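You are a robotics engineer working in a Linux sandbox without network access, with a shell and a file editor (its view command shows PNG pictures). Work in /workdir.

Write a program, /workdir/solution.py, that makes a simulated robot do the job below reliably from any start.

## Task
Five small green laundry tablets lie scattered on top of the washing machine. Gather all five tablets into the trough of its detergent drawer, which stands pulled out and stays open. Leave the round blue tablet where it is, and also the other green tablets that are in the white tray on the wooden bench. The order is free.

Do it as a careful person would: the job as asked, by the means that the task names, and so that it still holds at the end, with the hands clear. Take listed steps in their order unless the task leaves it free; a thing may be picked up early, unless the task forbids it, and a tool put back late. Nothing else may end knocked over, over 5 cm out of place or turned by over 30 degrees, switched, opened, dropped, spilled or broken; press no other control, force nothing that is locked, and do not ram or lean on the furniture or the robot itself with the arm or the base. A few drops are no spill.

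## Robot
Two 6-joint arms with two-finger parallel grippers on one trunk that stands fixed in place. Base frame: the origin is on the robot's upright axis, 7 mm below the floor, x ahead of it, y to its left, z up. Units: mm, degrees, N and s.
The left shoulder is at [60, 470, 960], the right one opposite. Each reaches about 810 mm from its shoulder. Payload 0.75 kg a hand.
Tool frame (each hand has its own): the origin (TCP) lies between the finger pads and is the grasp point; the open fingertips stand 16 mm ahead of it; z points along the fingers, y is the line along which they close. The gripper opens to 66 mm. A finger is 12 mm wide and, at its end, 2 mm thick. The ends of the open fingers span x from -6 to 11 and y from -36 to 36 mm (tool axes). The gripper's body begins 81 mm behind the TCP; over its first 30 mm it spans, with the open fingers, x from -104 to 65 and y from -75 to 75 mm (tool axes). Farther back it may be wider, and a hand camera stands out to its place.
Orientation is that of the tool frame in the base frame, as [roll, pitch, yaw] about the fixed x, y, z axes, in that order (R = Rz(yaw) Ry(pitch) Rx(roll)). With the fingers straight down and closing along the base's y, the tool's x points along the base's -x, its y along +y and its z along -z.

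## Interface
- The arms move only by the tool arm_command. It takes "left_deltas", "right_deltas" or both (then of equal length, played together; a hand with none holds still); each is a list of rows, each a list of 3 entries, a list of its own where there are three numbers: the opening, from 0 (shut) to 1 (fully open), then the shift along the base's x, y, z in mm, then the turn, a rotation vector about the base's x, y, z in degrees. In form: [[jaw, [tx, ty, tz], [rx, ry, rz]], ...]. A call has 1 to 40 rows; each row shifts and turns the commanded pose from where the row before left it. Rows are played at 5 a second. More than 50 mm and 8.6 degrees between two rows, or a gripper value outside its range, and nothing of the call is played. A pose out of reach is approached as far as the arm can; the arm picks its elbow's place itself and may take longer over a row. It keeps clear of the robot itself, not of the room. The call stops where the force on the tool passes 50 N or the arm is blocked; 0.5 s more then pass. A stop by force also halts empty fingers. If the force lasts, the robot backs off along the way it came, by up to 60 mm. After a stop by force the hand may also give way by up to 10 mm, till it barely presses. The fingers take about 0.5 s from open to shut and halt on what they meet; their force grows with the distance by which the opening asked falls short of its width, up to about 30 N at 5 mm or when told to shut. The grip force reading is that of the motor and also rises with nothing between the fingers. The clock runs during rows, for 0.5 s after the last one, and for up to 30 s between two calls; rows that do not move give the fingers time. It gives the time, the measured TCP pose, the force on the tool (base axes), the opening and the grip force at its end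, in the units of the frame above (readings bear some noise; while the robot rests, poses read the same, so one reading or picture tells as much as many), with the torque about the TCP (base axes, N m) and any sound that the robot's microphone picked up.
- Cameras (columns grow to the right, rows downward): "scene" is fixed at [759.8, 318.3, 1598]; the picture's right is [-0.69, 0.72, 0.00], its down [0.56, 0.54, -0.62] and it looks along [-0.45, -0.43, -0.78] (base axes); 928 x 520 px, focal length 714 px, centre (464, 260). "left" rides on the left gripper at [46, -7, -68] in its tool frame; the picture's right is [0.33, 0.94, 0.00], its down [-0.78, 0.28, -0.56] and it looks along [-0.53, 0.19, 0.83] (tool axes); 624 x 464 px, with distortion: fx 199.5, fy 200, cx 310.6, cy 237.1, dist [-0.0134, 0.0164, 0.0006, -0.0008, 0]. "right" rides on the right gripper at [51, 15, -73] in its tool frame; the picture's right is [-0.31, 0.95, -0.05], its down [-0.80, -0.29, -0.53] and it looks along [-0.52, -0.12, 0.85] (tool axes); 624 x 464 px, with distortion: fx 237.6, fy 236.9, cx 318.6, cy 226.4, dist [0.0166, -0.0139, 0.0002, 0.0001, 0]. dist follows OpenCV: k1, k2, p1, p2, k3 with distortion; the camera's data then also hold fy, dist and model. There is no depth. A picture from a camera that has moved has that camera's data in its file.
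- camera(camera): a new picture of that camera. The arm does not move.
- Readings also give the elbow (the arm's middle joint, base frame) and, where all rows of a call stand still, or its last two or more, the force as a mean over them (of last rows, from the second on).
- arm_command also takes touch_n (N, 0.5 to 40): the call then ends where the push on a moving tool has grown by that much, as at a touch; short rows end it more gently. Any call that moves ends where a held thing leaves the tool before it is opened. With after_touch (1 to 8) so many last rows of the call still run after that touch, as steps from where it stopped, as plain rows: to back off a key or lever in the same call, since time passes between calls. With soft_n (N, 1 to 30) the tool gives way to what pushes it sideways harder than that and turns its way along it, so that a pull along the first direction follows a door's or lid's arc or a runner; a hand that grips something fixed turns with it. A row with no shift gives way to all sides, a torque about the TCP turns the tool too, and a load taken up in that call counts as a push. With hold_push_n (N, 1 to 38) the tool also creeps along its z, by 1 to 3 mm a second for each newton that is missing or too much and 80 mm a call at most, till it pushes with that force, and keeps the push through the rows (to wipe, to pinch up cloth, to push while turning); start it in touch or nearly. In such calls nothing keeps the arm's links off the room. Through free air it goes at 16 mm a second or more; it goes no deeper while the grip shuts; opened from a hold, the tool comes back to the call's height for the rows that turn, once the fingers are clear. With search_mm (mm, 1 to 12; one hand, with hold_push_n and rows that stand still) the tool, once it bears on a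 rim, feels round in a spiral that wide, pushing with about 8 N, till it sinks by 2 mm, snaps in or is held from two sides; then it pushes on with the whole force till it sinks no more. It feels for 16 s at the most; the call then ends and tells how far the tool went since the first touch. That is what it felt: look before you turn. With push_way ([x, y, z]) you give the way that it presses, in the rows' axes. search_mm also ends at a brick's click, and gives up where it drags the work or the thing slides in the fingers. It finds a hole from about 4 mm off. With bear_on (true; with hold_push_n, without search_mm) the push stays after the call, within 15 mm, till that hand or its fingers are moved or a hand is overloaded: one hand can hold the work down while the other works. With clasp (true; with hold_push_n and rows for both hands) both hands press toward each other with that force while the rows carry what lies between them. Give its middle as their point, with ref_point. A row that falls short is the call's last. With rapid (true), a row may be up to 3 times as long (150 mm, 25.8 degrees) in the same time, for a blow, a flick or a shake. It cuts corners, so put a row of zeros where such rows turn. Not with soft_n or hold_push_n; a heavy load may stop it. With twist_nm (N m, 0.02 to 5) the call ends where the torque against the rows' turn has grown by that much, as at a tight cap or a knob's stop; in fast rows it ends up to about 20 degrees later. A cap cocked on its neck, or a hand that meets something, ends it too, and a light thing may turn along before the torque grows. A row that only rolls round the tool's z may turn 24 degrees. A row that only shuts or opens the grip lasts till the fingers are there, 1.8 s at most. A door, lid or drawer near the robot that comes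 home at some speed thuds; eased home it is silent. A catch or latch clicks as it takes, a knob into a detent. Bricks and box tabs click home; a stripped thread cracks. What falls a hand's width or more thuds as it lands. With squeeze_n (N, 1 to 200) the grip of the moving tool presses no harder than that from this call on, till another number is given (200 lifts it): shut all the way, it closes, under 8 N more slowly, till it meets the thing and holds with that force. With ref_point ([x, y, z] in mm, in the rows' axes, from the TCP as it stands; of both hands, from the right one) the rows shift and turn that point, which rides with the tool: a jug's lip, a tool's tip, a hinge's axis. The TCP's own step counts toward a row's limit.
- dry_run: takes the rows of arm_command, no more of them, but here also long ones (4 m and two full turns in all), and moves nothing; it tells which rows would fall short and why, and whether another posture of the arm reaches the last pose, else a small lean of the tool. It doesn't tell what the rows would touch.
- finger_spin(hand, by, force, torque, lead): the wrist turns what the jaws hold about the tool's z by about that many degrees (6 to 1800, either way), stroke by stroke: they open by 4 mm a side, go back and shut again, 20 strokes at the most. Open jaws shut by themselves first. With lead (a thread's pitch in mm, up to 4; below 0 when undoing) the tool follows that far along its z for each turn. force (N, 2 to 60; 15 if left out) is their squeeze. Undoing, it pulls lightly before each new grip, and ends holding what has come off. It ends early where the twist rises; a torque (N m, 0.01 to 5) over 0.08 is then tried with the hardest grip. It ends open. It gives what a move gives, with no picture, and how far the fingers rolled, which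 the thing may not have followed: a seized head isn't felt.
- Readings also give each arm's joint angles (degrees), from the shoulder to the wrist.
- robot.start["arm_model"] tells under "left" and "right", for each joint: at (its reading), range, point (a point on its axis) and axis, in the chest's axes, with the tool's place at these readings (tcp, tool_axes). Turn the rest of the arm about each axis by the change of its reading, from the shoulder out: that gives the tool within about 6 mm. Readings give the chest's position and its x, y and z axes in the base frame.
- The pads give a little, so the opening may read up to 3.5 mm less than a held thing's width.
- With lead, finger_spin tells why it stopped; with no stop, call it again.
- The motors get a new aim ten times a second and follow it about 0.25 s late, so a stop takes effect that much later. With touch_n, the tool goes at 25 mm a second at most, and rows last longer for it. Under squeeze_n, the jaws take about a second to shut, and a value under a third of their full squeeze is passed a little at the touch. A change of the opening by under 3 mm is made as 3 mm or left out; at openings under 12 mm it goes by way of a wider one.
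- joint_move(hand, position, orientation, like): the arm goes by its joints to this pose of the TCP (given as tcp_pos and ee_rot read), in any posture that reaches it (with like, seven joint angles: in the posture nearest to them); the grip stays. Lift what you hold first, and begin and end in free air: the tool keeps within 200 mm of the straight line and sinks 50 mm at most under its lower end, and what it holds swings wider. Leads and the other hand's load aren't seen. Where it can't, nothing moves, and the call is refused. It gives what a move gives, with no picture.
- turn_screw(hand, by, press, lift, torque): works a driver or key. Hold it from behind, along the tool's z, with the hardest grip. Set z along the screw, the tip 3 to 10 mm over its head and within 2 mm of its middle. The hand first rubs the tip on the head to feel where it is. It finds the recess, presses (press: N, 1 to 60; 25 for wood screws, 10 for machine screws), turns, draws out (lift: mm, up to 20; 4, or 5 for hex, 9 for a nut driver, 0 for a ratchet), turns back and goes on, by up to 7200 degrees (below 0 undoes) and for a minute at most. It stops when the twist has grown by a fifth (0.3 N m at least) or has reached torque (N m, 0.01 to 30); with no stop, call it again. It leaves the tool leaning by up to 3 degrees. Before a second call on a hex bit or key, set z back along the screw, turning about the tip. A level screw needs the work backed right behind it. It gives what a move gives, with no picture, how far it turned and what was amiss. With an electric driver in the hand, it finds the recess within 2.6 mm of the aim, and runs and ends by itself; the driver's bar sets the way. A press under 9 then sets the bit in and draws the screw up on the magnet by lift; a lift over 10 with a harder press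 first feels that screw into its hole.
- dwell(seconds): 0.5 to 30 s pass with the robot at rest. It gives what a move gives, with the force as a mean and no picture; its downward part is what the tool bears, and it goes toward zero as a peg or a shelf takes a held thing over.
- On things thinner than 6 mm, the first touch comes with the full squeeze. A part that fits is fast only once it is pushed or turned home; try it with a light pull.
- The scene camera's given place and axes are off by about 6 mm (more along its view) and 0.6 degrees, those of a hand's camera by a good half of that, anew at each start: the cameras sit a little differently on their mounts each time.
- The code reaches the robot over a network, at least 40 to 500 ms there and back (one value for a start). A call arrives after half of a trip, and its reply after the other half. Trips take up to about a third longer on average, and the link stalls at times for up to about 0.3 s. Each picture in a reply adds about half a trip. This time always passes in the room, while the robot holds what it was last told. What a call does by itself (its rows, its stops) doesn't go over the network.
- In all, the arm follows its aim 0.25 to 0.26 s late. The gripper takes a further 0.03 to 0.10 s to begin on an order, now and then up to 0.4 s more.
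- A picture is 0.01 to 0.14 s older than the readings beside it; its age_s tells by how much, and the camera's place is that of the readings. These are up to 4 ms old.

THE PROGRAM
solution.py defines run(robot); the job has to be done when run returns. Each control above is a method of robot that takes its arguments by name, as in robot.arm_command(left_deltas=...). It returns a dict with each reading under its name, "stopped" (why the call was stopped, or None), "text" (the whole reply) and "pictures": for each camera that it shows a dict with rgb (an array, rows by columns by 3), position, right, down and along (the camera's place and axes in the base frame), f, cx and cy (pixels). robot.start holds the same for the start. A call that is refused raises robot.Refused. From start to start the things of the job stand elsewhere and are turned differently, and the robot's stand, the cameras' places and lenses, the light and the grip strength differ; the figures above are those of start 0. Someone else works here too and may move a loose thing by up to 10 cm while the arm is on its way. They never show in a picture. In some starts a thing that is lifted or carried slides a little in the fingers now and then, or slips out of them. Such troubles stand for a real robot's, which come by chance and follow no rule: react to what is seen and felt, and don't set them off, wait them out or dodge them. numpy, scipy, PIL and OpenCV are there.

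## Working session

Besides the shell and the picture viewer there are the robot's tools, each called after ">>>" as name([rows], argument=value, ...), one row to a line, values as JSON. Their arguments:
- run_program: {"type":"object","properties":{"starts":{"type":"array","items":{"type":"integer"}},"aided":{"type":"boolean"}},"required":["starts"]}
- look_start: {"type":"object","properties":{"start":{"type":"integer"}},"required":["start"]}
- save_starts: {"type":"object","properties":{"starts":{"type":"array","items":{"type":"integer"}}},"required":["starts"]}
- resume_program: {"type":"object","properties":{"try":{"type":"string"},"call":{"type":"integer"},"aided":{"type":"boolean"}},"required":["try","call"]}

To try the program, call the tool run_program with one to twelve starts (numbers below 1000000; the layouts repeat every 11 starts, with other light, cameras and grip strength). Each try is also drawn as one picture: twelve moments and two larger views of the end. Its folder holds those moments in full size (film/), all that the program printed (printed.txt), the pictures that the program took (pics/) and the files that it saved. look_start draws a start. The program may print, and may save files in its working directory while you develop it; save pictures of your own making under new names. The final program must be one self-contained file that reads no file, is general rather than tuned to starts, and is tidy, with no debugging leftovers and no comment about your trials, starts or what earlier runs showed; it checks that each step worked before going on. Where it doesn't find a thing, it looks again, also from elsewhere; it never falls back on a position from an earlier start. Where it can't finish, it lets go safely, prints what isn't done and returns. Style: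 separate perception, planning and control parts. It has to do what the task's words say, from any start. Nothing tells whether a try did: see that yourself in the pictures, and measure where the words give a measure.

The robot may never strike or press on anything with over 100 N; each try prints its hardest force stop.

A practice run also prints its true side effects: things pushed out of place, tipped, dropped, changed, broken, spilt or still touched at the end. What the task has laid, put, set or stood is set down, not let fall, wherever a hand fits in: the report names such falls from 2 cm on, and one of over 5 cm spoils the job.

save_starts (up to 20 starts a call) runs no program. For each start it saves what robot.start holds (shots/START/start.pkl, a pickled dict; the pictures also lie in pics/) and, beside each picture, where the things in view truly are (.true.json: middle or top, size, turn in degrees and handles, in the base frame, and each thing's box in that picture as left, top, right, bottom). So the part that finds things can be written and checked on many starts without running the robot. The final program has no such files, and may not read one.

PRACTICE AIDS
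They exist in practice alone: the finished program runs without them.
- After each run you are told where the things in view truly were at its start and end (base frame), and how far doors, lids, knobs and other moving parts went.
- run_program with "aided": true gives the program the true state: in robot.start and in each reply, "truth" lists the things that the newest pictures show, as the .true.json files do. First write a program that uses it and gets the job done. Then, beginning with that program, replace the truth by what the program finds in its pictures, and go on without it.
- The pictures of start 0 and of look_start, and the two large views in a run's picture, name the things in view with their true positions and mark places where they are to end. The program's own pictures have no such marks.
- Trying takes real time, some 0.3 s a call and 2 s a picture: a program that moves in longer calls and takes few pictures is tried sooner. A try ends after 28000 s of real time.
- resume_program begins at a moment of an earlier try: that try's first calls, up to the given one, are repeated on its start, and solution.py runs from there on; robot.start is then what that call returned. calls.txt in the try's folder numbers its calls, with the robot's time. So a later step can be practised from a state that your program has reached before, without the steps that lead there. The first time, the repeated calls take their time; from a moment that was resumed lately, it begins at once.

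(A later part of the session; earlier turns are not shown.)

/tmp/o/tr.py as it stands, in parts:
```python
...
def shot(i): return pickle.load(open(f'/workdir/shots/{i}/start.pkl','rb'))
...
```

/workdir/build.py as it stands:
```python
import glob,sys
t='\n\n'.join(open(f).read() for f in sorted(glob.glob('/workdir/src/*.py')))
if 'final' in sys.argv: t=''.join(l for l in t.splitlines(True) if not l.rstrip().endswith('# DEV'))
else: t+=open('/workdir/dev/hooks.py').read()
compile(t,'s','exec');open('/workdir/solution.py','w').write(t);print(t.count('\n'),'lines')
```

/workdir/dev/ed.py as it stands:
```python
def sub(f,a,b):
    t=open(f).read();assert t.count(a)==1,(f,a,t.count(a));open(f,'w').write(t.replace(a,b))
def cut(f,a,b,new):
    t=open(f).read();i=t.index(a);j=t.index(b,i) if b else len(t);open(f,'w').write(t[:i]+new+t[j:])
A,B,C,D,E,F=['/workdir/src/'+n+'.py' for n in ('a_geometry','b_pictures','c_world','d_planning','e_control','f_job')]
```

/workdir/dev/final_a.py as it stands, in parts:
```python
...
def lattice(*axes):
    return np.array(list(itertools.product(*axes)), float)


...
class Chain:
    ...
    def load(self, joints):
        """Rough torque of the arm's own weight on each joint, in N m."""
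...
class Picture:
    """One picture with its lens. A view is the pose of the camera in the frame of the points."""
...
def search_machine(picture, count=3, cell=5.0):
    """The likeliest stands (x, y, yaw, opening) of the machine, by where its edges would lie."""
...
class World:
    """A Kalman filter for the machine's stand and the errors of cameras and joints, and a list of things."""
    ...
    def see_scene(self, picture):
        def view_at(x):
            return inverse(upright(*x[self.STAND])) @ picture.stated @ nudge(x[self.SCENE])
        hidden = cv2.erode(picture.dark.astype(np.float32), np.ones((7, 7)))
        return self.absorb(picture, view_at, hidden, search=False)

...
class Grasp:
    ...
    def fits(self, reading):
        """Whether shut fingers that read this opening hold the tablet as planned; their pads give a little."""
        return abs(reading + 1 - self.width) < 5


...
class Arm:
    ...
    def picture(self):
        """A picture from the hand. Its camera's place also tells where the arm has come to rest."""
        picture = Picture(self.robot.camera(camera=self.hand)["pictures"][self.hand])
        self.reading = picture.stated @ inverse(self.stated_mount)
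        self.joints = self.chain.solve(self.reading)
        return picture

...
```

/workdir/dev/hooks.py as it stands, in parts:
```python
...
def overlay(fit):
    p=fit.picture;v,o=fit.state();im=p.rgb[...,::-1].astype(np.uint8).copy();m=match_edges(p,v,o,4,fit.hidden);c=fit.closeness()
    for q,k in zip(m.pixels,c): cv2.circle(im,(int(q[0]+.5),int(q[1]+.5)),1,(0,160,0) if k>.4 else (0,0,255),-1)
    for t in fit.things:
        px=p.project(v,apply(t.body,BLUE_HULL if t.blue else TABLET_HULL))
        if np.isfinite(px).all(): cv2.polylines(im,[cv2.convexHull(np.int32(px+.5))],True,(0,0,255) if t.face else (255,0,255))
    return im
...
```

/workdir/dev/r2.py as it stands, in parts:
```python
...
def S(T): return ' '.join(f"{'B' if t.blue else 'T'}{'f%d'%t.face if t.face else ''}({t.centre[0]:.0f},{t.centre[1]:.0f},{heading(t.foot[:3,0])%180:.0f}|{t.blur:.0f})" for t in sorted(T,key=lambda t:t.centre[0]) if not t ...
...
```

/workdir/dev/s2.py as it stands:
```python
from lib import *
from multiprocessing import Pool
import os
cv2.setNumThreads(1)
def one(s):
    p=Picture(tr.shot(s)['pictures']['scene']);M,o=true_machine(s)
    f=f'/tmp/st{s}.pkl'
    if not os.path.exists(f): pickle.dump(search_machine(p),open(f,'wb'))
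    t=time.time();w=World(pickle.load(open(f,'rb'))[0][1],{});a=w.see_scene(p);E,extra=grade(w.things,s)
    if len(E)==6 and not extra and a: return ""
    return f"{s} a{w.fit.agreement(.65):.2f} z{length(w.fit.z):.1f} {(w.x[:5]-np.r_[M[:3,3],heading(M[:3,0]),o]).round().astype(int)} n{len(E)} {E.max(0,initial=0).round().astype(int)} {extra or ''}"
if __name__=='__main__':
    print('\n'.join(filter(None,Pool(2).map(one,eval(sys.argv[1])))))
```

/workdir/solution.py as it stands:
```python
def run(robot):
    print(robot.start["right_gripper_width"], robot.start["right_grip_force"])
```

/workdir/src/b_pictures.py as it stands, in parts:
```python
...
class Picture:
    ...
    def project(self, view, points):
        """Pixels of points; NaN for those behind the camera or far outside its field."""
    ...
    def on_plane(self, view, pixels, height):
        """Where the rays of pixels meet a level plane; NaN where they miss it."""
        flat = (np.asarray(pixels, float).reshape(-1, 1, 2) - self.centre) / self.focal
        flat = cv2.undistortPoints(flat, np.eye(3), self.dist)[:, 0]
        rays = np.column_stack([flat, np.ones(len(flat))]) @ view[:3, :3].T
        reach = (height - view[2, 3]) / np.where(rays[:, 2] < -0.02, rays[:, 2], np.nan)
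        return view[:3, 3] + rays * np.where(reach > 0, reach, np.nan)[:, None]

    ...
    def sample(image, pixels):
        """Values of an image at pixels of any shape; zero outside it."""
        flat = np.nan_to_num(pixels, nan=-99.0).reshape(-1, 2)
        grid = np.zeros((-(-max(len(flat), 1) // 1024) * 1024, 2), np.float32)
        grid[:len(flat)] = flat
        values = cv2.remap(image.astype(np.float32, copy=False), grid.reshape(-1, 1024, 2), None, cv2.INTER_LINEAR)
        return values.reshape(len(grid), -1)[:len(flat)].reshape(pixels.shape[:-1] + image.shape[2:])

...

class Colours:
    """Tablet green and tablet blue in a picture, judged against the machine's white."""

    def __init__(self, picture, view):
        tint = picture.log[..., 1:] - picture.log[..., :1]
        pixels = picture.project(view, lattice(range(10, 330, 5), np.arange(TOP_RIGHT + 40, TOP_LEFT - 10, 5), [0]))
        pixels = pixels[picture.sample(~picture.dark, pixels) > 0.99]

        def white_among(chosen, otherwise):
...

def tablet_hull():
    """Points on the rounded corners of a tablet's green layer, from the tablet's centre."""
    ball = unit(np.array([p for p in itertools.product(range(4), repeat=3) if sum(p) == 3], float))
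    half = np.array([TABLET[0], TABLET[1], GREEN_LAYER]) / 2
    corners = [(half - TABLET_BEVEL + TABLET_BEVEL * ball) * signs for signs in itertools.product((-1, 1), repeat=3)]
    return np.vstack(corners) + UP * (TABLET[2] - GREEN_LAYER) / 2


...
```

>>> resume_program(try="016_start4107", call=118)

```text
start 4107: the program ran to its end; ended at 276 s after 0 calls; force stops 0; side effects: pod is still touched; picture: runs/019_start4107/film.png
truly, at the start (base frame, mm): laundry tablet middle [565.0, 65.0, 876.0], turned -158.0 degrees; inside of the detergent drawer top [341.0, 160.0, 769.0], turned -92.0 degrees; laundry tablet middle [610.0, -59.0, 876.0], turned 151.0 degrees; laundry tablet middle [608.0, -173.0, 876.0], turned -35.0 degrees; laundry tablet middle [608.0, -118.0, 876.0], turned 16.0 degrees; laundry tablet middle [497.0, -78.0, 876.0], turned -127.0 degrees; washing machine programme dial middle [401.0, -24.0, 808.0], turned to 0.0 degrees (shut 0.0, open 250.0); washing machine start button middle [398.0, -299.0, 795.0], slid to -0.0 (shut 0.0, open 3.0); laundry tablet middle [445.0, -450.0, 918.0], turned -92.0 degrees; laundry tablet middle [495.0, -452.0, 918.0], turned -65.0 degrees; laundry tablet middle [443.0, -495.0, 918.0], turned -83.0 degrees; sponge middle [338.0, -521.0, 921.0]; pod tray middle [468.0, -496.0, 923.0], turned -92.0 degrees; laundry tablet middle [493.0, -497.0, 918.0], turned -56.0 degrees; cistern tablet middle [631.0, 33.0, 876.0], turned -92.0 degrees; detergent drawer middle [336.0, 161.0, 797.0], slid to 187.0 (shut 0.0, open 200.0)
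truly, at the end (base frame, mm): laundry tablet middle [334.0, 206.0, 777.0], turned -3.0 degrees; inside of the detergent drawer top [341.0, 160.0, 769.0], turned -92.0 degrees; laundry tablet middle [308.0, 160.0, 777.0], turned -4.0 degrees; laundry tablet middle [608.0, -173.0, 876.0], turned -35.0 degrees; laundry tablet middle [609.0, -118.0, 876.0], turned 15.0 degrees; laundry tablet middle [340.0, 112.0, 777.0], turned 174.0 degrees; cistern tablet middle [631.0, 33.0, 876.0], turned -92.0 degrees; potted monstera plant middle [799.0, -204.0, 1019.0], turned -54.0 degrees; washing machine programme dial middle [401.0, -24.0, 808.0], turned to 0.0 degrees (shut 0.0, open 250.0); cistern tablet middle [622.0, -412.0, 914.0], turned -92.0 degrees; laundry tablet middle [445.0, -450.0, 918.0], turned -92.0 degrees; pod tray middle [468.0, -496.0, 923.0], turned -92.0 degrees; detergent drawer middle [336.0, 161.0, 797.0], slid to 187.0 (shut 0.0, open 200.0); automatic soap dispenser middle [794.0, -481.0, 997.0], turned -53.0 degrees; laundry tablet middle [491.0, -542.0, 918.0], turned -47.0 degrees; soap dispenser battery cover middle [813.0, -467.0, 1094.0], turned to -0.0 degrees (shut 0.0, open 115.0)
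truly, parts that move: washing machine programme dial turns from 0 (shut) to 250 (open) degrees: 0 at the start, 0 to 0 on the way, 0 at the end; washing machine start button slides from 0 (shut) to 3 (open) mm: -0 at the start, -0 to -0 on the way, -0 at the end; detergent drawer slides from 0 (shut) to 200 (open) mm: 187 at the start, 187 to 187 on the way, 187 at the end; soap dispenser battery cover turns from 0 (shut) to 115 (open) degrees: -0 at the start, -0 to -0 on the way, -0 at the end
41.6 12.4
```

```bash
cd /workdir/dev && cp final_a.py ../solution.py && export OMP_NUM_THREADS=1 && python - <<'E'
import sys
sys.path.insert(0,'.')
from r2 import *
import final_a as old,lib
for M in (old,lib):
    p=M.Picture(tr.shot(5)['pictures']['scene'])
    for st in (pickle.load(open('/tmp/st5.pkl','rb'))[0][1],M.search_machine(p)[0]):
        w=M.World(st,{});a=w.see_scene(p);print(np.round(st),a,S(w.fit.things),'|',len(w.things))
cv2.imwrite('/tmp/p.png',overlay(w.fit))
E
```

```text
Traceback (most recent call last):
  File "<stdin>", line 8, in <module>
AttributeError: 'World' object has no attribute 'fit'
```

```bash
cd /workdir/dev && export OMP_NUM_THREADS=1 && python - <<'E'
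import sys
sys.path.insert(0,'.')
from r2 import *
import final_a as old,lib
for M in (old,lib):
    p=M.Picture(tr.shot(5)['pictures']['scene'])
    for st in (pickle.load(open('/tmp/st5.pkl','rb'))[0][1],M.search_machine(p)[0]):
        w=M.World(st,{});a=w.see_scene(p);print(np.round(st),a,S(w.things),'|',len(w.things))
print(S(w.fit.things))
cv2.imwrite('/tmp/p.png',overlay(w.fit))
E
```

```text
[405. 150.   0. 160.] 0.7121960947411659 T(43,-334,9|15) T(86,-245,28|12) T(134,-177,33|11) T(149,15,170|8) T(175,-306,102|12) B(194,-164,0|17) | 6
[405. 150.   0. 160.] 0.7121960947411659 T(43,-334,9|15) T(86,-245,28|12) T(134,-177,33|11) T(149,15,170|8) T(175,-306,102|12) B(194,-164,0|17) | 6
[405. 150.   0. 160.] 0.7171767187007624  | 0
[405. 150.   0. 160.] 0.7171767187007624  | 0
```

View /tmp/p.png

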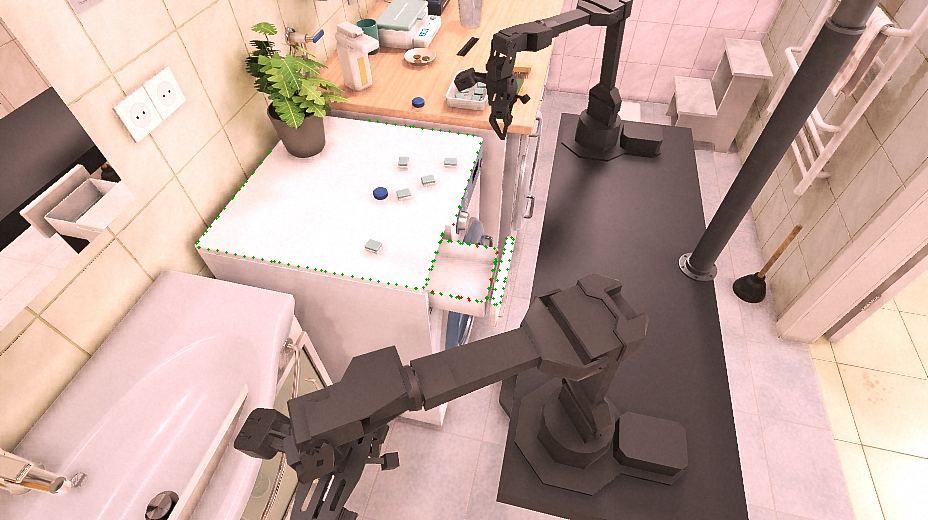

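```bash
cd /workdir/dev && export OMP_NUM_THREADS=1 && python - <<'E'
from ed import *
cut(B,'class Colours:','def tablet_hull','''def likely_whites(picture, view, tint):
    """Two guesses, for each pixel, at the tint of white; they agree where the top isn't washed out."""
    pixels = picture.project(view, lattice(range(10, 330, 5), np.arange(TOP_RIGHT + 40, TOP_LEFT - 10, 5), [0]))
    pixels = pixels[picture.sample(~picture.dark, pixels) > 0.99]

    def white_among(chosen, otherwise):
        on_top = pixels[picture.sample(chosen, pixels) > 0.99]
        enough = len(on_top) > 60 + 0.2 * len(pixels)
        return np.median(picture.sample(tint, on_top), axis=0) if enough else otherwise

    moderate, bright = ~picture.dark & (picture.brightness < 228), picture.brightness > 228
    room = np.median(tint[moderate], axis=0) if moderate.any() else np.zeros(2)
    washed = white_among(bright, room)
    # Glare washes the colour cast out, so the brightest parts get a white of their own.
    glare = np.interp(picture.brightness, (212, 240), (0, 1))[..., None]
    for guess in (room, np.clip(room, washed - 0.06, washed + 0.06)):
        white = white_among(moderate, white_among(picture.brightness < 241, guess))
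        yield np.float32(white + glare * (white_among(bright, 0.7 * white) - white))


class Colours:
    """Tablet green and tablet blue in a picture, judged against the machine's white."""

    def __init__(self, picture, view):
        tint = picture.log[..., 1:] - picture.log[..., :1]
        hues = [tint - white for white in likely_whites(picture, view, tint)]
        self.greenness = np.mean(hues, axis=0)[..., 0]
        green, blue = np.moveaxis([cv2.GaussianBlur(hue, (0, 0), 0.8) for hue in hues], -1, 0)
        minty = (green > 0.08) & (blue > 0.06 - 0.9 * green) & (blue < 1.2 * green)
        mint = minty.any(axis=0) & ~picture.dark & (picture.smooth[..., 0] < 232)
        # Tablets turn olive only in the trough's warm shade; over the top, olive is a leaf.
        olive = mint & np.all(~minty | (blue < 0.1 * green - 0.02), axis=0)
        if olive.any():
            mint[olive] = picture.on_plane(view, np.argwhere(olive)[:, ::-1], 0.0)[:, 0] < 0
        self.green = cv2.morphologyEx(mint.astype(np.uint8), cv2.MORPH_OPEN, np.ones((3, 3), np.uint8))
        self.blue = np.any((blue > 0.55) & (blue > green + 0.25), axis=0) & (picture.smooth[..., 2] > 35)


''')
sub(D,'''        """Whether shut fingers that read this opening hold the tablet as planned; their pads give a little."""
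        return abs(reading + 1 - self.width) < 5
''','''        """Whether shut fingers that read this opening hold the tablet; it may sit a little askew."""
        return -5 < reading - self.width < 7
''')
E
python s2.py "range(60)" | tail -8 | cut -c1-200; GAIN=275 python m1.py; python m1.py
```

```text
40 a0.76 z0.9 [-1  7 -4  1 -4] n5 [ 3  3 12] 
46 a0.86 z0.5 [-15  -4   1  -1   3] n5 [3 2 9] 
57 a0.86 z1.0 [5 9 0 0 1] n5 [2 1 3] 
302 cover< [(0.3, 6), (0.5, 6), (0.7, 8), (0.85, 24)] in drawer 421
107:60r=0.00 839267:63l=0.00 839267:63l=0.00 309:15l=0.03 613578:126s=0.07 613578:3s=0.09 4107:99r=0.64 309:15l=0.67 206:51r=0.71 4107:138r=0.77 4107:150r=0.77 4107:15l=0.77 309:66r=0.78 206:33l=0.78 4107:12l=0.78 4107:21l=0.79
FP [(50, 9), (200, 4), (1000, 0)] 206:147l=613 206:108l=431 613578:15l=289 103:87r=218 200:87s=97 200:126s=96 202:87s=92 468022:108r=91
faces 305:150sf3 305:192sf3 4107:96rf3
861 cover< [(0.3, 11), (0.5, 11), (0.7, 13), (0.85, 29)] in drawer 1321
309:38l=0.00 613578:85s=0.04 613578:146s=0.04 613578:126s=0.04 309:15l=0.05 613578:107s=0.05 613578:56s=0.06 613578:37s=0.06 613578:3s=0.06 613578:13s=0.06 199:13l=0.10 309:88l=0.56 4107:99r=0.64 304:10r=0.74 4107:12l=0.75 4107:10l=0.76
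FP [(50, 8), (200, 2), (1000, 0)] 4107:143r=791 725904:157l=381 18342:146s=100 202:87s=85 200:87s=85 202:121s=82 200:126s=72 202:157s=69
faces 201:100sf3 201:125sf3 202:77rf2 301:97rf2 302:52rf2 305:150sf3 305:173sf3 305:192sf3 4107:96rf3
```

```bash
cd /workdir/dev && export OMP_NUM_THREADS=1; python r2.py 016_start725904 165 126 136 | cut -c1-200; cd .. && python build.py
```

```text
126 scene 0.87  | pic T(120,-313,158|4) B(134,-36,0|6) | world T(120,-313,158|4) B(134,-36,0|6)
130 right 0.81 (117,-314,67.0 a-21 t25) | pic T(121,-313,159|2) | world T(121,-313,159|2) B(134,-36,0|6)
132 right 0.82 (142,-320,69.3 a-18 t30) | pic T(121,-313,159|1) | world T(121,-313,159|1) B(134,-36,0|6)
136 right 0.76 (141,-321,22.0 a-18 t30) | pic T(121,-313,159|1) | world T(121,-313,159|1) B(134,-36,0|6)
1664 lines
```

>>> run_program(starts=[725904,4107,5500,66001,110002,220005,330007,440008,550009,660010])

```text
start 725904: the program ran to its end; ended at 350 s after 135 calls; force stops 0; side effects: none; picture: runs/020_start725904/film.png
truly, at the start (base frame, mm): laundry tablet middle [536.0, 92.0, 868.0], turned 81.0 degrees; inside of the detergent drawer top [349.0, 144.0, 761.0], turned -88.0 degrees; laundry tablet middle [539.0, 33.0, 868.0], turned 4.0 degrees; laundry tablet middle [563.0, -25.0, 868.0], turned 67.0 degrees; laundry tablet middle [588.0, -159.0, 868.0], turned -19.0 degrees; laundry tablet middle [523.0, 160.0, 868.0], turned -165.0 degrees; washing machine programme dial middle [432.0, -35.0, 800.0], turned to 0.0 degrees (shut 0.0, open 250.0); detergent drawer middle [345.0, 144.0, 789.0], slid to 194.0 (shut 0.0, open 200.0); washing machine start button middle [453.0, -308.0, 787.0], slid to -0.0 (shut 0.0, open 3.0);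 cistern tablet middle [588.0, 120.0, 868.0], turned -88.0 degrees; laundry tablet middle [512.0, -455.0, 910.0], turned -88.0 degrees; sponge middle [391.0, -497.0, 913.0]; laundry tablet middle [562.0, -453.0, 910.0], turned -61.0 degrees; laundry tablet middle [514.0, -500.0, 910.0], turned -79.0 degrees
truly, at the end (base frame, mm): laundry tablet middle [307.0, 121.0, 769.0], turned -85.0 degrees; inside of the detergent drawer top [349.0, 144.0, 761.0], turned -88.0 degrees; laundry tablet middle [336.0, 165.0, 769.0], turned -175.0 degrees; laundry tablet middle [387.0, 126.0, 769.0], turned 93.0 degrees; laundry tablet middle [377.0, 190.0, 769.0], turned 159.0 degrees; laundry tablet middle [352.0, 102.0, 769.0], turned 92.0 degrees; sponge middle [391.0, -497.0, 913.0]; laundry tablet middle [512.0, -455.0, 910.0], turned -88.0 degrees; laundry tablet middle [514.0, -500.0, 910.0], turned -79.0 degrees; laundry tablet middle [516.0, -545.0, 910.0], turned -70.0 degrees; pod tray middle [539.0, -499.0, 915.0], turned -88.0 degrees; nail brush middle [403.0, -667.0, 914.0], turned -19.0 degrees; laundry tablet middle [562.0, -453.0, 910.0], turned -61.0 degrees; laundry tablet middle [564.0, -498.0, 910.0], turned -52.0 degrees; laundry tablet middle [566.0, -543.0, 910.0], turned -43.0 degrees; dryer water tank middle [483.0, -521.0, 802.0], turned -88.0 degrees
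truly, parts that move: washing machine programme dial turns from 0 (shut) to 250 (open) degrees: 0 at the start, 0 to 0 on the way, 0 at the end; detergent drawer slides from 0 (shut) to 200 (open) mm: 194 at the start, 194 to 194 on the way, 194 at the end; washing machine start button slides from 0 (shut) to 3 (open) mm: -0 at the start, -0 to -0 on the way, -0 at the end; washing machine door turns from 0 (shut) to 130 (open) degrees: 0 at the start, 0 to 0 on the way, 0 at the end
Done: all five tablets lie in the detergent drawer.
135 END F37 real 484

start 4107: the program ran to its end; ended at 495 s after 219 calls; force stops 0; side effects: none; picture: runs/020_start4107/film.png
truly, at the start (base frame, mm): laundry tablet middle [565.0, 65.0, 876.0], turned -158.0 degrees; inside of the detergent drawer top [341.0, 160.0, 769.0], turned -92.0 degrees; laundry tablet middle [610.0, -59.0, 876.0], turned 151.0 degrees; laundry tablet middle [608.0, -173.0, 876.0], turned -35.0 degrees; laundry tablet middle [608.0, -118.0, 876.0], turned 16.0 degrees; laundry tablet middle [497.0, -78.0, 876.0], turned -127.0 degrees; washing machine programme dial middle [401.0, -24.0, 808.0], turned to 0.0 degrees (shut 0.0, open 250.0); washing machine start button middle [398.0, -299.0, 795.0], slid to -0.0 (shut 0.0, open 3.0); laundry tablet middle [445.0, -450.0, 918.0], turned -92.0 degrees; laundry tablet middle [495.0, -452.0, 918.0], turned -65.0 degrees; laundry tablet middle [443.0, -495.0, 918.0], turned -83.0 degrees; sponge middle [338.0, -521.0, 921.0]; pod tray middle [468.0, -496.0, 923.0], turned -92.0 degrees; laundry tablet middle [493.0, -497.0, 918.0], turned -56.0 degrees; cistern tablet middle [631.0, 33.0, 876.0], turned -92.0 degrees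; detergent drawer middle [336.0, 161.0, 797.0], slid to 187.0 (shut 0.0, open 200.0)
truly, at the end (base frame, mm): laundry tablet middle [336.0, 205.0, 777.0], turned -2.0 degrees; inside of the detergent drawer top [341.0, 160.0, 769.0], turned -92.0 degrees; laundry tablet middle [337.0, 163.0, 777.0], turned 88.0 degrees; laundry tablet middle [391.0, 180.0, 777.0], turned -3.0 degrees; laundry tablet middle [293.0, 149.0, 777.0], turned -92.0 degrees; laundry tablet middle [334.0, 118.0, 777.0], turned 178.0 degrees; sponge middle [338.0, -521.0, 921.0]; laundry tablet middle [445.0, -450.0, 918.0], turned -92.0 degrees; laundry tablet middle [443.0, -495.0, 918.0], turned -83.0 degrees; laundry tablet middle [441.0, -540.0, 918.0], turned -74.0 degrees; pod tray middle [468.0, -496.0, 923.0], turned -92.0 degrees; laundry tablet middle [495.0, -452.0, 918.0], turned -65.0 degrees; laundry tablet middle [493.0, -497.0, 918.0], turned -56.0 degrees; laundry tablet middle [491.0, -542.0, 918.0], turned -47.0 degrees; nail brush middle [314.0, -675.0, 922.0], turned -39.0 degrees; dryer water tank middle [410.0, -513.0, 810.0], turned -92.0 degrees
truly, parts that move: washing machine programme dial turns from 0 (shut) to 250 (open) degrees: 0 at the start, 0 to 0 on the way, 0 at the end; washing machine start button slides from 0 (shut) to 3 (open) mm: -0 at the start, -0 to -0 on the way, -0 at the end; detergent drawer slides from 0 (shut) to 200 (open) mm: 187 at the start, 186.8 to 187 on the way, 186.8 at the end; washing machine drum turns from 0 (shut) to 360 (open) degrees: 0 at the start, 0 to 0 on the way, 0 at the end; washing machine door turns from 0 (shut) to 130 (open) degrees: 0 at the start, 0 to 0 on the way, 0 at the end
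93 BADLOOK left a0.52 z1.4 o185 n1 D(-104,45) D(-97,-42) T(44,-47) T(183,-273) T(184,-325) B(195,-120)
A step didn't work: the left hand has lost its bearings
96 BADLOOK left a0.50 z1.4 o185 n1 D(-104,45) D(-97,-42) T(44,-47) T(183,-273) T(184,-325) B(195,-120)
108 BADLOOK left a0.39 z0.9 o185 n2 D(-99,45) D(-98,-43) T(50,-45) T(184,-325) T(184,-268) B(203,-116)
139 BADLOOK left a0.50 z1.3 o185 n3 D(-96,45) D(-96,-43) D(-94,2) T(43,-49) T(182,-270) B(203,-116)
A step didn't work: the left hand has lost its bearings
142 BADLOOK left a0.50 z1.3 o185 n3 D(-96,45) D(-96,-43) D(-94,2) T(43,-49) T(182,-270) B(203,-116)
A step didn't work: the tablet is no longer where it was
Done: all five tablets lie in the detergent drawer.
219 END F35 real 678

start 5500: the program ran to its end; ended at 366 s after 138 calls; force stops 0; side effects: none; picture: runs/020_start5500/film.png
truly, at the start (base frame, mm): laundry tablet middle [485.0, 171.0, 877.0], turned 57.0 degrees; inside of the detergent drawer top [319.0, 103.0, 770.0], turned -83.0 degrees; laundry tablet middle [553.0, 75.0, 877.0], turned 39.0 degrees; laundry tablet middle [541.0, -18.0, 877.0], turned 46.0 degrees; laundry tablet middle [507.0, -163.0, 877.0], turned 132.0 degrees; laundry tablet middle [646.0, -106.0, 877.0], turned -40.0 degrees; detergent drawer middle [315.0, 103.0, 799.0], slid to 178.1 (shut 0.0, open 200.0); washing machine programme dial middle [399.0, -71.0, 810.0], turned to 0.0 degrees (shut 0.0, open 250.0); washing machine start button middle [439.0, -343.0, 797.0], slid to -0.0 (shut 0.0, open 3.0); cistern tablet middle [614.0, 44.0, 878.0], turned -83.0 degrees; sponge middle [388.0, -504.0, 923.0]; laundry tablet middle [558.0, -479.0, 919.0], turned -56.0 degrees
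truly, at the end (base frame, mm): laundry tablet middle [323.0, 61.0, 778.0], turned 97.0 degrees; inside of the detergent drawer top [320.0, 103.0, 770.0], turned -83.0 degrees; laundry tablet middle [278.0, 83.0, 778.0], turned -83.0 degrees; laundry tablet middle [316.0, 125.0, 778.0], turned 7.0 degrees; laundry tablet middle [358.0, 83.0, 778.0], turned 6.0 degrees; laundry tablet middle [360.0, 130.0, 778.0], turned 6.0 degrees; sponge middle [388.0, -504.0, 923.0]; laundry tablet middle [509.0, -485.0, 919.0], turned -83.0 degrees; laundry tablet middle [514.0, -529.0, 919.0], turned -74.0 degrees; pod tray middle [539.0, -526.0, 924.0], turned -83.0 degrees; laundry tablet middle [558.0, -479.0, 919.0], turned -56.0 degrees; laundry tablet middle [519.0, -574.0, 919.0], turned -65.0 degrees; laundry tablet middle [563.0, -524.0, 919.0], turned -47.0 degrees; nail brush middle [456.0, -680.0, 924.0], turned -39.0 degrees; washing machine start button middle [439.0, -343.0, 797.0], slid to -0.0 (shut 0.0, open 3.0); laundry tablet middle [569.0, -568.0, 919.0], turned -38.0 degrees
truly, parts that move: detergent drawer slides from 0 (shut) to 200 (open) mm: 178.1 at the start, 177.8 to 178.1 on the way, 177.8 at the end; washing machine programme dial turns from 0 (shut) to 250 (open) degrees: 0 at the start, 0 to 0 on the way, 0 at the end; washing machine start button slides from 0 (shut) to 3 (open) mm: -0 at the start, -0 to -0 on the way, -0 at the end; washing machine door turns from 0 (shut) to 130 (open) degrees: 0 at the start, 0 to 0 on the way, 0 at the end
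Done: all five tablets lie in the detergent drawer.
138 END F32 real 496

start 66001: the program ran to its end; ended at 364 s after 159 calls; force stops 0; side effects: none; picture: runs/020_start66001/film.png
truly, at the start (base frame, mm): laundry tablet middle [485.0, 150.0, 877.0], turned -45.0 degrees; inside of the detergent drawer top [328.0, 94.0, 770.0], turned -95.0 degrees; laundry tablet middle [529.0, 51.0, 877.0], turned -58.0 degrees; laundry tablet middle [493.0, -59.0, 877.0], turned 171.0 degrees; laundry tablet middle [506.0, -197.0, 877.0], turned -82.0 degrees; laundry tablet middle [614.0, -133.0, 877.0], turned 54.0 degrees; washing machine programme dial middle [388.0, -94.0, 809.0], turned to 0.0 degrees (shut 0.0, open 250.0); detergent drawer middle [324.0, 95.0, 798.0], slid to 195.7 (shut 0.0, open 200.0); washing machine start button middle [371.0, -368.0, 796.0], slid to -0.0 (shut 0.0, open 3.0); cistern tablet middle [632.0, 82.0, 877.0], turned -95.0 degrees; laundry tablet middle [409.0, -521.0, 919.0], turned -95.0 degrees; laundry tablet middle [459.0, -526.0, 919.0], turned -68.0 degrees; sponge middle [280.0, -549.0, 923.0]
truly, at the end (base frame, mm): laundry tablet middle [326.0, 52.0, 778.0], turned -95.0 degrees; inside of the detergent drawer top [328.0, 94.0, 770.0], turned -95.0 degrees; laundry tablet middle [283.0, 75.0, 778.0], turned 174.0 degrees; laundry tablet middle [374.0, 68.0, 778.0], turned -5.0 degrees; laundry tablet middle [345.0, 117.0, 778.0], turned -95.0 degrees; laundry tablet middle [298.0, 120.0, 778.0], turned 175.0 degrees; sponge middle [280.0, -549.0, 923.0]; laundry tablet middle [409.0, -521.0, 919.0], turned -95.0 degrees; laundry tablet middle [405.0, -566.0, 919.0], turned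 -86.0 degrees; laundry tablet middle [459.0, -526.0, 919.0], turned -68.0 degrees; pod tray middle [430.0, -568.0, 924.0], turned -95.0 degrees; laundry tablet middle [455.0, -571.0, 919.0], turned -59.0 degrees; laundry tablet middle [401.0, -611.0, 919.0], turned -77.0 degrees; laundry tablet middle [451.0, -616.0, 919.0], turned -50.0 degrees; washing machine start button middle [371.0, -368.0, 796.0], slid to -0.0 (shut 0.0, open 3.0); nail brush middle [302.0, -715.0, 923.0], turned -22.0 degrees
truly, parts that move: washing machine programme dial turns from 0 (shut) to 250 (open) degrees: 0 at the start, 0 to 0 on the way, 0 at the end; detergent drawer slides from 0 (shut) to 200 (open) mm: 195.7 at the start, 195.7 to 195.7 on the way, 195.7 at the end; washing machine start button slides from 0 (shut) to 3 (open) mm: -0 at the start, -0 to -0 on the way, -0 at the end; washing machine door turns from 0 (shut) to 130 (open) degrees: 0 at the start, 0 to 0 on the way, 0 at the end
Done: all five tablets lie in the detergent drawer.
159 END F35 real 500

start 110002: the program ran to its end; ended at 490 s after 197 calls; force stops 0; side effects: none; picture: runs/020_start110002/film.png
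truly, at the start (base frame, mm): laundry tablet middle [481.0, 143.0, 871.0], turned -71.0 degrees; inside of the detergent drawer top [346.0, 118.0, 764.0], turned -89.0 degrees; laundry tablet middle [571.0, -74.0, 871.0], turned 10.0 degrees; laundry tablet middle [642.0, -73.0, 871.0], turned -54.0 degrees; laundry tablet middle [523.0, -20.0, 871.0], turned 91.0 degrees; laundry tablet middle [633.0, -139.0, 871.0], turned 76.0 degrees; washing machine programme dial middle [363.0, -64.0, 803.0], turned to 0.0 degrees (shut 0.0, open 250.0); detergent drawer middle [342.0, 119.0, 792.0], slid to 133.9 (shut 0.0, open 200.0); washing machine start button middle [374.0, -338.0, 790.0], slid to -0.0 (shut 0.0, open 3.0); laundry tablet middle [428.0, -486.0, 913.0], turned -89.0 degrees; cistern tablet middle [631.0, 87.0, 871.0], turned -89.0 degrees; laundry tablet middle [478.0, -486.0, 913.0], turned -62.0 degrees; cistern tablet middle [603.0, -439.0, 909.0], turned -89.0 degrees; laundry tablet middle [429.0, -531.0, 913.0], turned -80.0 degrees; pod tray middle [454.0, -531.0, 918.0], turned -89.0 degrees; laundry tablet middle [479.0, -531.0, 913.0], turned -53.0 degrees
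truly, at the end (base frame, mm): laundry tablet middle [362.0, 155.0, 772.0], turned 1.0 degrees; inside of the detergent drawer top [346.0, 118.0, 764.0], turned -89.0 degrees; laundry tablet middle [318.0, 89.0, 772.0], turned 1.0 degrees; laundry tablet middle [304.0, 130.0, 789.0], turned -178.0 degrees; laundry tablet middle [312.0, 143.0, 772.0], turned 1.0 degrees; laundry tablet middle [357.0, 103.0, 772.0], turned -179.0 degrees; sponge middle [313.0, -566.0, 916.0]; laundry tablet middle [428.0, -486.0, 913.0], turned -89.0 degrees; laundry tablet middle [429.0, -531.0, 913.0], turned -80.0 degrees; laundry tablet middle [478.0, -486.0, 913.0], turned -62.0 degrees; pod tray middle [454.0, -531.0, 918.0], turned -89.0 degrees; laundry tablet middle [429.0, -576.0, 913.0], turned -71.0 degrees; laundry tablet middle [479.0, -531.0, 913.0], turned -53.0 degrees; laundry tablet middle [479.0, -576.0, 913.0], turned -44.0 degrees; nail brush middle [331.0, -674.0, 917.0], turned -15.0 degrees; washing machine start button middle [374.0, -338.0, 790.0], slid to -0.0 (shut 0.0, open 3.0)
truly, parts that move: washing machine programme dial turns from 0 (shut) to 250 (open) degrees: 0 at the start, 0 to 0 on the way, 0 at the end; detergent drawer slides from 0 (shut) to 200 (open) mm: 133.9 at the start, 133.8 to 133.9 on the way, 133.8 at the end; washing machine start button slides from 0 (shut) to 3 (open) mm: -0 at the start, -0 to -0 on the way, -0 at the end; washing machine door turns from 0 (shut) to 130 (open) degrees: 0 at the start, 0 to 0 on the way, 0 at the end; washing machine drum turns from 0 (shut) to 360 (open) degrees: 0 at the start, 0 to 0 on the way, 0 at the end
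Not done: 4 tablets were seen in the drawer, 0 couldn't be taken from the top and 1 weren't found.
197 END F32 real 659

start 220005: the program ran to its end; ended at 409 s after 175 calls; force stops 0; side effects: none; picture: runs/020_start220005/film.png
truly, at the start (base frame, mm): laundry tablet middle [568.0, 142.0, 877.0], turned 170.0 degrees; inside of the detergent drawer top [350.0, 128.0, 770.0], turned -90.0 degrees; laundry tablet middle [553.0, -52.0, 877.0], turned 32.0 degrees; laundry tablet middle [505.0, -120.0, 877.0], turned -149.0 degrees; laundry tablet middle [463.0, -210.0, 877.0], turned -169.0 degrees; laundry tablet middle [595.0, -182.0, 877.0], turned 103.0 degrees; washing machine programme dial middle [390.0, -54.0, 809.0], turned to 0.0 degrees (shut 0.0, open 250.0); washing machine start button middle [397.0, -329.0, 796.0], slid to -0.0 (shut 0.0, open 3.0); laundry tablet middle [449.0, -478.0, 919.0], turned -90.0 degrees; laundry tablet middle [499.0, -478.0, 919.0], turned -63.0 degrees; cistern tablet middle [616.0, -43.0, 877.0], turned -90.0 degrees; laundry tablet middle [448.0, -523.0, 919.0], turned -81.0 degrees; sponge middle [350.0, -558.0, 922.0]; pod tray middle [473.0, -523.0, 924.0], turned -90.0 degrees; detergent drawer middle [346.0, 128.0, 798.0], slid to 159.3 (shut 0.0, open 200.0); laundry tablet middle [498.0, -523.0, 919.0], turned -54.0 degrees
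truly, at the end (base frame, mm): laundry tablet middle [318.0, 90.0, 778.0], turned -2.0 degrees; inside of the detergent drawer top [352.0, 128.0, 770.0], turned -90.0 degrees; laundry tablet middle [377.0, 84.0, 778.0], turned 98.0 degrees; laundry tablet middle [314.0, 134.0, 778.0], turned -174.0 degrees; laundry tablet middle [398.0, 152.0, 778.0], turned -90.0 degrees; laundry tablet middle [360.0, 151.0, 778.0], turned 179.0 degrees; sponge middle [350.0, -558.0, 922.0]; laundry tablet middle [449.0, -478.0, 919.0], turned -90.0 degrees; laundry tablet middle [448.0, -523.0, 919.0], turned -81.0 degrees; pod tray middle [473.0, -523.0, 924.0], turned -90.0 degrees; laundry tablet middle [499.0, -478.0, 919.0], turned -63.0 degrees; laundry tablet middle [448.0, -568.0, 919.0], turned -72.0 degrees; laundry tablet middle [498.0, -523.0, 919.0], turned -54.0 degrees; laundry tablet middle [498.0, -568.0, 919.0], turned -45.0 degrees; nail brush middle [350.0, -694.0, 923.0], turned 5.0 degrees; washing machine start button middle [397.0, -329.0, 796.0], slid to -0.0 (shut 0.0, open 3.0)
truly, parts that move: washing machine programme dial turns from 0 (shut) to 250 (open) degrees: 0 at the start, 0 to 0 on the way, 0 at the end; washing machine start button slides from 0 (shut) to 3 (open) mm: -0 at the start, -0 to -0 on the way, -0 at the end; detergent drawer slides from 0 (shut) to 200 (open) mm: 159.3 at the start, 157.2 to 159.3 on the way, 157.2 at the end
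Done: all five tablets lie in the detergent drawer.
175 END F35 real 558

start 330007: the program ran to its end; ended at 326 s after 124 calls; force stops 0; side effects: none; picture: runs/020_start330007/film.png
truly, at the start (base frame, mm): laundry tablet middle [518.0, 39.0, 879.0], turned 125.0 degrees; inside of the detergent drawer top [319.0, -45.0, 772.0], turned -86.0 degrees; laundry tablet middle [554.0, -56.0, 879.0], turned -136.0 degrees; laundry tablet middle [566.0, -281.0, 879.0], turned -34.0 degrees; laundry tablet middle [594.0, -352.0, 879.0], turned -66.0 degrees; laundry tablet middle [641.0, -243.0, 879.0], turned 122.0 degrees; washing machine programme dial middle [372.0, -224.0, 811.0], turned to 0.0 degrees (shut 0.0, open 250.0); washing machine start button middle [398.0, -497.0, 798.0], slid to -0.0 (shut 0.0, open 3.0); basin pop-up stopper middle [705.0, 606.0, 776.0], slid to 10.0 (shut 0.0, open 10.0); cistern tablet middle [593.0, -127.0, 879.0], turned -86.0 degrees; laundry tablet middle [460.0, -642.0, 921.0], turned -86.0 degrees; detergent drawer middle [315.0, -45.0, 800.0], slid to 160.5 (shut 0.0, open 200.0); laundry tablet middle [510.0, -639.0, 921.0], turned -59.0 degrees
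truly, at the end (base frame, mm): laundry tablet middle [361.0, -4.0, 780.0], turned 2.0 degrees; inside of the detergent drawer top [319.0, -45.0, 772.0], turned -86.0 degrees; laundry tablet middle [273.0, -69.0, 780.0], turned 4.0 degrees; laundry tablet middle [363.0, -57.0, 780.0], turned 4.0 degrees; laundry tablet middle [283.0, -8.0, 780.0], turned -177.0 degrees; laundry tablet middle [314.0, -67.0, 780.0], turned 91.0 degrees; laundry tablet middle [460.0, -642.0, 921.0], turned -86.0 degrees; washing machine start button middle [398.0, -497.0, 798.0], slid to -0.0 (shut 0.0, open 3.0); laundry tablet middle [510.0, -639.0, 921.0], turned -59.0 degrees; sponge middle [340.0, -732.0, 925.0]; washing machine programme dial middle [372.0, -224.0, 811.0], turned to 0.0 degrees (shut 0.0, open 250.0); laundry tablet middle [463.0, -687.0, 921.0], turned -77.0 degrees; pod tray middle [488.0, -686.0, 926.0], turned -86.0 degrees; laundry tablet middle [513.0, -684.0, 921.0], turned -50.0 degrees; laundry tablet middle [466.0, -732.0, 921.0], turned -68.0 degrees; cistern tablet middle [632.0, -586.0, 917.0], turned -86.0 degrees
truly, parts that move: washing machine programme dial turns from 0 (shut) to 250 (open) degrees: 0 at the start, 0 to 0 on the way, 0 at the end; washing machine start button slides from 0 (shut) to 3 (open) mm: -0 at the start, -0 to -0 on the way, -0 at the end; basin pop-up stopper slides from 0 (shut) to 10 (open) mm: 10 at the start, 10 to 10 on the way, 10 at the end; detergent drawer slides from 0 (shut) to 200 (open) mm: 160.5 at the start, 160.5 to 160.5 on the way, 160.5 at the end; washing machine door turns from 0 (shut) to 130 (open) degrees: 0 at the start, 0 to 0 on the way, 0 at the end
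Done: all five tablets lie in the detergent drawer.
124 END F32 real 461

start 440008: the program ran to its end; ended at 388 s after 160 calls; force stops 0; side effects: none; picture: runs/020_start440008/film.png
truly, at the start (base frame, mm): laundry tablet middle [462.0, 104.0, 870.0], turned -36.0 degrees; inside of the detergent drawer top [340.0, 111.0, 763.0], turned -84.0 degrees; laundry tablet middle [563.0, 84.0, 870.0], turned -54.0 degrees; laundry tablet middle [597.0, -193.0, 870.0], turned -14.0 degrees; laundry tablet middle [636.0, -88.0, 870.0], turned 165.0 degrees; laundry tablet middle [655.0, -169.0, 870.0], turned -6.0 degrees; washing machine programme dial middle [412.0, -64.0, 802.0], turned to 0.0 degrees (shut 0.0, open 250.0); washing machine start button middle [451.0, -335.0, 789.0], slid to -0.0 (shut 0.0, open 3.0); detergent drawer middle [335.0, 111.0, 791.0], slid to 171.5 (shut 0.0, open 200.0); laundry tablet middle [520.0, -478.0, 912.0], turned -84.0 degrees; cistern tablet middle [627.0, 57.0, 870.0], turned -84.0 degrees; sponge middle [406.0, -552.0, 916.0]
truly, at the end (base frame, mm): laundry tablet middle [314.0, 64.0, 771.0], turned -84.0 degrees; inside of the detergent drawer top [341.0, 111.0, 763.0], turned -84.0 degrees; laundry tablet middle [296.0, 117.0, 771.0], turned -173.0 degrees; laundry tablet middle [339.0, 132.0, 771.0], turned -174.0 degrees; laundry tablet middle [380.0, 93.0, 771.0], turned -173.0 degrees; laundry tablet middle [381.0, 139.0, 771.0], turned -174.0 degrees; sponge middle [406.0, -552.0, 916.0]; laundry tablet middle [520.0, -478.0, 912.0], turned -84.0 degrees; laundry tablet middle [525.0, -523.0, 912.0], turned -75.0 degrees; pod tray middle [550.0, -520.0, 917.0], turned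 -84.0 degrees; laundry tablet middle [530.0, -567.0, 912.0], turned -66.0 degrees; laundry tablet middle [570.0, -472.0, 912.0], turned -57.0 degrees; laundry tablet middle [575.0, -517.0, 912.0], turned -48.0 degrees; nail brush middle [484.0, -671.0, 916.0], turned -24.0 degrees; washing machine start button middle [451.0, -335.0, 789.0], slid to -0.0 (shut 0.0, open 3.0); laundry tablet middle [579.0, -562.0, 912.0], turned -39.0 degrees
truly, parts that move: washing machine programme dial turns from 0 (shut) to 250 (open) degrees: 0 at the start, 0 to 0 on the way, 0 at the end; washing machine start button slides from 0 (shut) to 3 (open) mm: -0 at the start, -0 to -0 on the way, -0 at the end; detergent drawer slides from 0 (shut) to 200 (open) mm: 171.5 at the start, 170.2 to 171.5 on the way, 170.2 at the end; washing machine door turns from 0 (shut) to 130 (open) degrees: 0 at the start, 0 to 0 on the way, 0 at the end; soap dispenser battery cover turns from 0 (shut) to 115 (open) degrees: -0 at the start, -0 to -0 on the way, -0 at the end; washing machine drum turns from 0 (shut) to 360 (open) degrees: 0 at the start, 0 to 0 on the way, 0 at the end
Done: all five tablets lie in the detergent drawer.
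160 END F37 real 516

start 550009: the program ran to its end; ended at 423 s after 178 calls; force stops 0; side effects: none; picture: runs/020_start550009/film.png
truly, at the start (base frame, mm): laundry tablet middle [587.0, 47.0, 874.0], turned 54.0 degrees; inside of the detergent drawer top [331.0, 53.0, 767.0], turned -91.0 degrees; laundry tablet middle [476.0, 29.0, 874.0], turned 56.0 degrees; laundry tablet middle [493.0, -204.0, 874.0], turned -24.0 degrees; laundry tablet middle [599.0, -254.0, 874.0], turned 5.0 degrees; laundry tablet middle [700.0, -123.0, 874.0], turned 86.0 degrees; washing machine programme dial middle [384.0, -130.0, 807.0], turned to 0.0 degrees (shut 0.0, open 250.0); washing machine start button middle [389.0, -404.0, 794.0], slid to -0.0 (shut 0.0, open 3.0); sponge middle [319.0, -541.0, 920.0]; laundry tablet middle [440.0, -553.0, 916.0], turned -91.0 degrees; cistern tablet middle [612.0, -49.0, 875.0], turned -91.0 degrees; detergent drawer middle [327.0, 54.0, 796.0], slid to 173.4 (shut 0.0, open 200.0); laundry tablet middle [439.0, -598.0, 916.0], turned -82.0 degrees; pod tray middle [464.0, -599.0, 921.0], turned -91.0 degrees
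truly, at the end (base frame, mm): laundry tablet middle [306.0, 24.0, 775.0], turned -60.0 degrees; inside of the detergent drawer top [331.0, 53.0, 767.0], turned -91.0 degrees; laundry tablet middle [284.0, 76.0, 775.0], turned -90.0 degrees; laundry tablet middle [332.0, 88.0, 775.0], turned -1.0 degrees; laundry tablet middle [376.0, 74.0, 775.0], turned 179.0 degrees; laundry tablet middle [349.0, 31.0, 775.0], turned 179.0 degrees; sponge middle [319.0, -541.0, 920.0]; laundry tablet middle [439.0, -598.0, 916.0], turned -82.0 degrees; laundry tablet middle [490.0, -554.0, 916.0], turned -64.0 degrees; pod tray middle [464.0, -599.0, 921.0], turned -91.0 degrees; washing machine start button middle [389.0, -404.0, 794.0], slid to -0.0 (shut 0.0, open 3.0); laundry tablet middle [489.0, -644.0, 916.0], turned -46.0 degrees; dryer water tank middle [407.0, -618.0, 809.0], turned -91.0 degrees; cistern tablet middle [615.0, -511.0, 913.0], turned -91.0 degrees; nail brush middle [339.0, -792.0, 921.0], turned -3.0 degrees; washing machine programme dial middle [384.0, -130.0, 807.0], turned to 0.0 degrees (shut 0.0, open 250.0)
truly, parts that move: washing machine programme dial turns from 0 (shut) to 250 (open) degrees: 0 at the start, 0 to 0 on the way, 0 at the end; washing machine start button slides from 0 (shut) to 3 (open) mm: -0 at the start, -0 to -0 on the way, -0 at the end; detergent drawer slides from 0 (shut) to 200 (open) mm: 173.4 at the start, 173.4 to 173.4 on the way, 173.4 at the end; washing machine door turns from 0 (shut) to 130 (open) degrees: 0 at the start, 0 to 0 on the way, 0 at the end; washing machine drum turns from 0 (shut) to 360 (open) degrees: 0 at the start, 0 to 0 on the way, 0 at the end
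A step didn't work: stopped in row 7 (right hand): the held thing left the tool; the commanded pose is now the measured one
Done: all five tablets lie in the detergent drawer.
178 END F37 real 548

start 660010: the program ran to its end; ended at 395 s after 152 calls; force stops 0; side effects: none; picture: runs/020_start660010/film.png
truly, at the start (base frame, mm): laundry tablet middle [512.0, 48.0, 871.0], turned -27.0 degrees; inside of the detergent drawer top [334.0, 199.0, 764.0], turned -85.0 degrees; laundry tablet middle [564.0, 207.0, 871.0], turned -18.0 degrees; laundry tablet middle [509.0, -97.0, 871.0], turned 78.0 degrees; laundry tablet middle [590.0, -83.0, 871.0], turned -39.0 degrees; laundry tablet middle [624.0, 43.0, 871.0], turned -147.0 degrees; washing machine programme dial middle [414.0, 24.0, 804.0], turned to 0.0 degrees (shut 0.0, open 250.0); detergent drawer middle [330.0, 199.0, 792.0], slid to 182.1 (shut 0.0, open 200.0); washing machine start button middle [449.0, -248.0, 790.0], slid to -0.0 (shut 0.0, open 3.0); sponge middle [391.0, -463.0, 917.0]; laundry tablet middle [565.0, -387.0, 913.0], turned -58.0 degrees; cistern tablet middle [634.0, 116.0, 871.0], turned -85.0 degrees; pod tray middle [544.0, -434.0, 918.0], turned -85.0 degrees; laundry tablet middle [569.0, -432.0, 913.0], turned -49.0 degrees; cistern tablet middle [685.0, -331.0, 909.0], turned -85.0 degrees; dryer water tank middle [489.0, -460.0, 805.0], turned -85.0 degrees
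truly, at the end (base frame, mm): laundry tablet middle [298.0, 217.0, 772.0], turned -174.0 degrees; inside of the detergent drawer top [334.0, 199.0, 764.0], turned -85.0 degrees; laundry tablet middle [331.0, 244.0, 772.0], turned -86.0 degrees; laundry tablet middle [339.0, 154.0, 772.0], turned 6.0 degrees; laundry tablet middle [380.0, 180.0, 772.0], turned 5.0 degrees; laundry tablet middle [376.0, 225.0, 772.0], turned 5.0 degrees; sponge middle [391.0, -463.0, 917.0]; laundry tablet middle [515.0, -392.0, 913.0], turned -85.0 degrees; laundry tablet middle [519.0, -437.0, 913.0], turned -76.0 degrees; laundry tablet middle [523.0, -481.0, 913.0], turned -67.0 degrees; nail brush middle [441.0, -614.0, 917.0], turned 39.0 degrees; pod tray middle [544.0, -434.0, 918.0], turned -85.0 degrees; laundry tablet middle [565.0, -387.0, 913.0], turned -58.0 degrees; laundry tablet middle [569.0, -432.0, 913.0], turned -49.0 degrees; laundry tablet middle [573.0, -477.0, 913.0], turned -40.0 degrees; dryer water tank middle [489.0, -460.0, 805.0], turned -85.0 degrees
truly, parts that move: washing machine programme dial turns from 0 (shut) to 250 (open) degrees: 0 at the start, 0 to 0 on the way, 0 at the end; detergent drawer slides from 0 (shut) to 200 (open) mm: 182.1 at the start, 182.1 to 182.1 on the way, 182.1 at the end; washing machine start button slides from 0 (shut) to 3 (open) mm: -0 at the start, -0 to -0 on the way, -0 at the end; washing machine door turns from 0 (shut) to 130 (open) degrees: 0 at the start, 0 to 0 on the way, 0 at the end
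Done: all five tablets lie in the detergent drawer.
152 END F35 real 535
```

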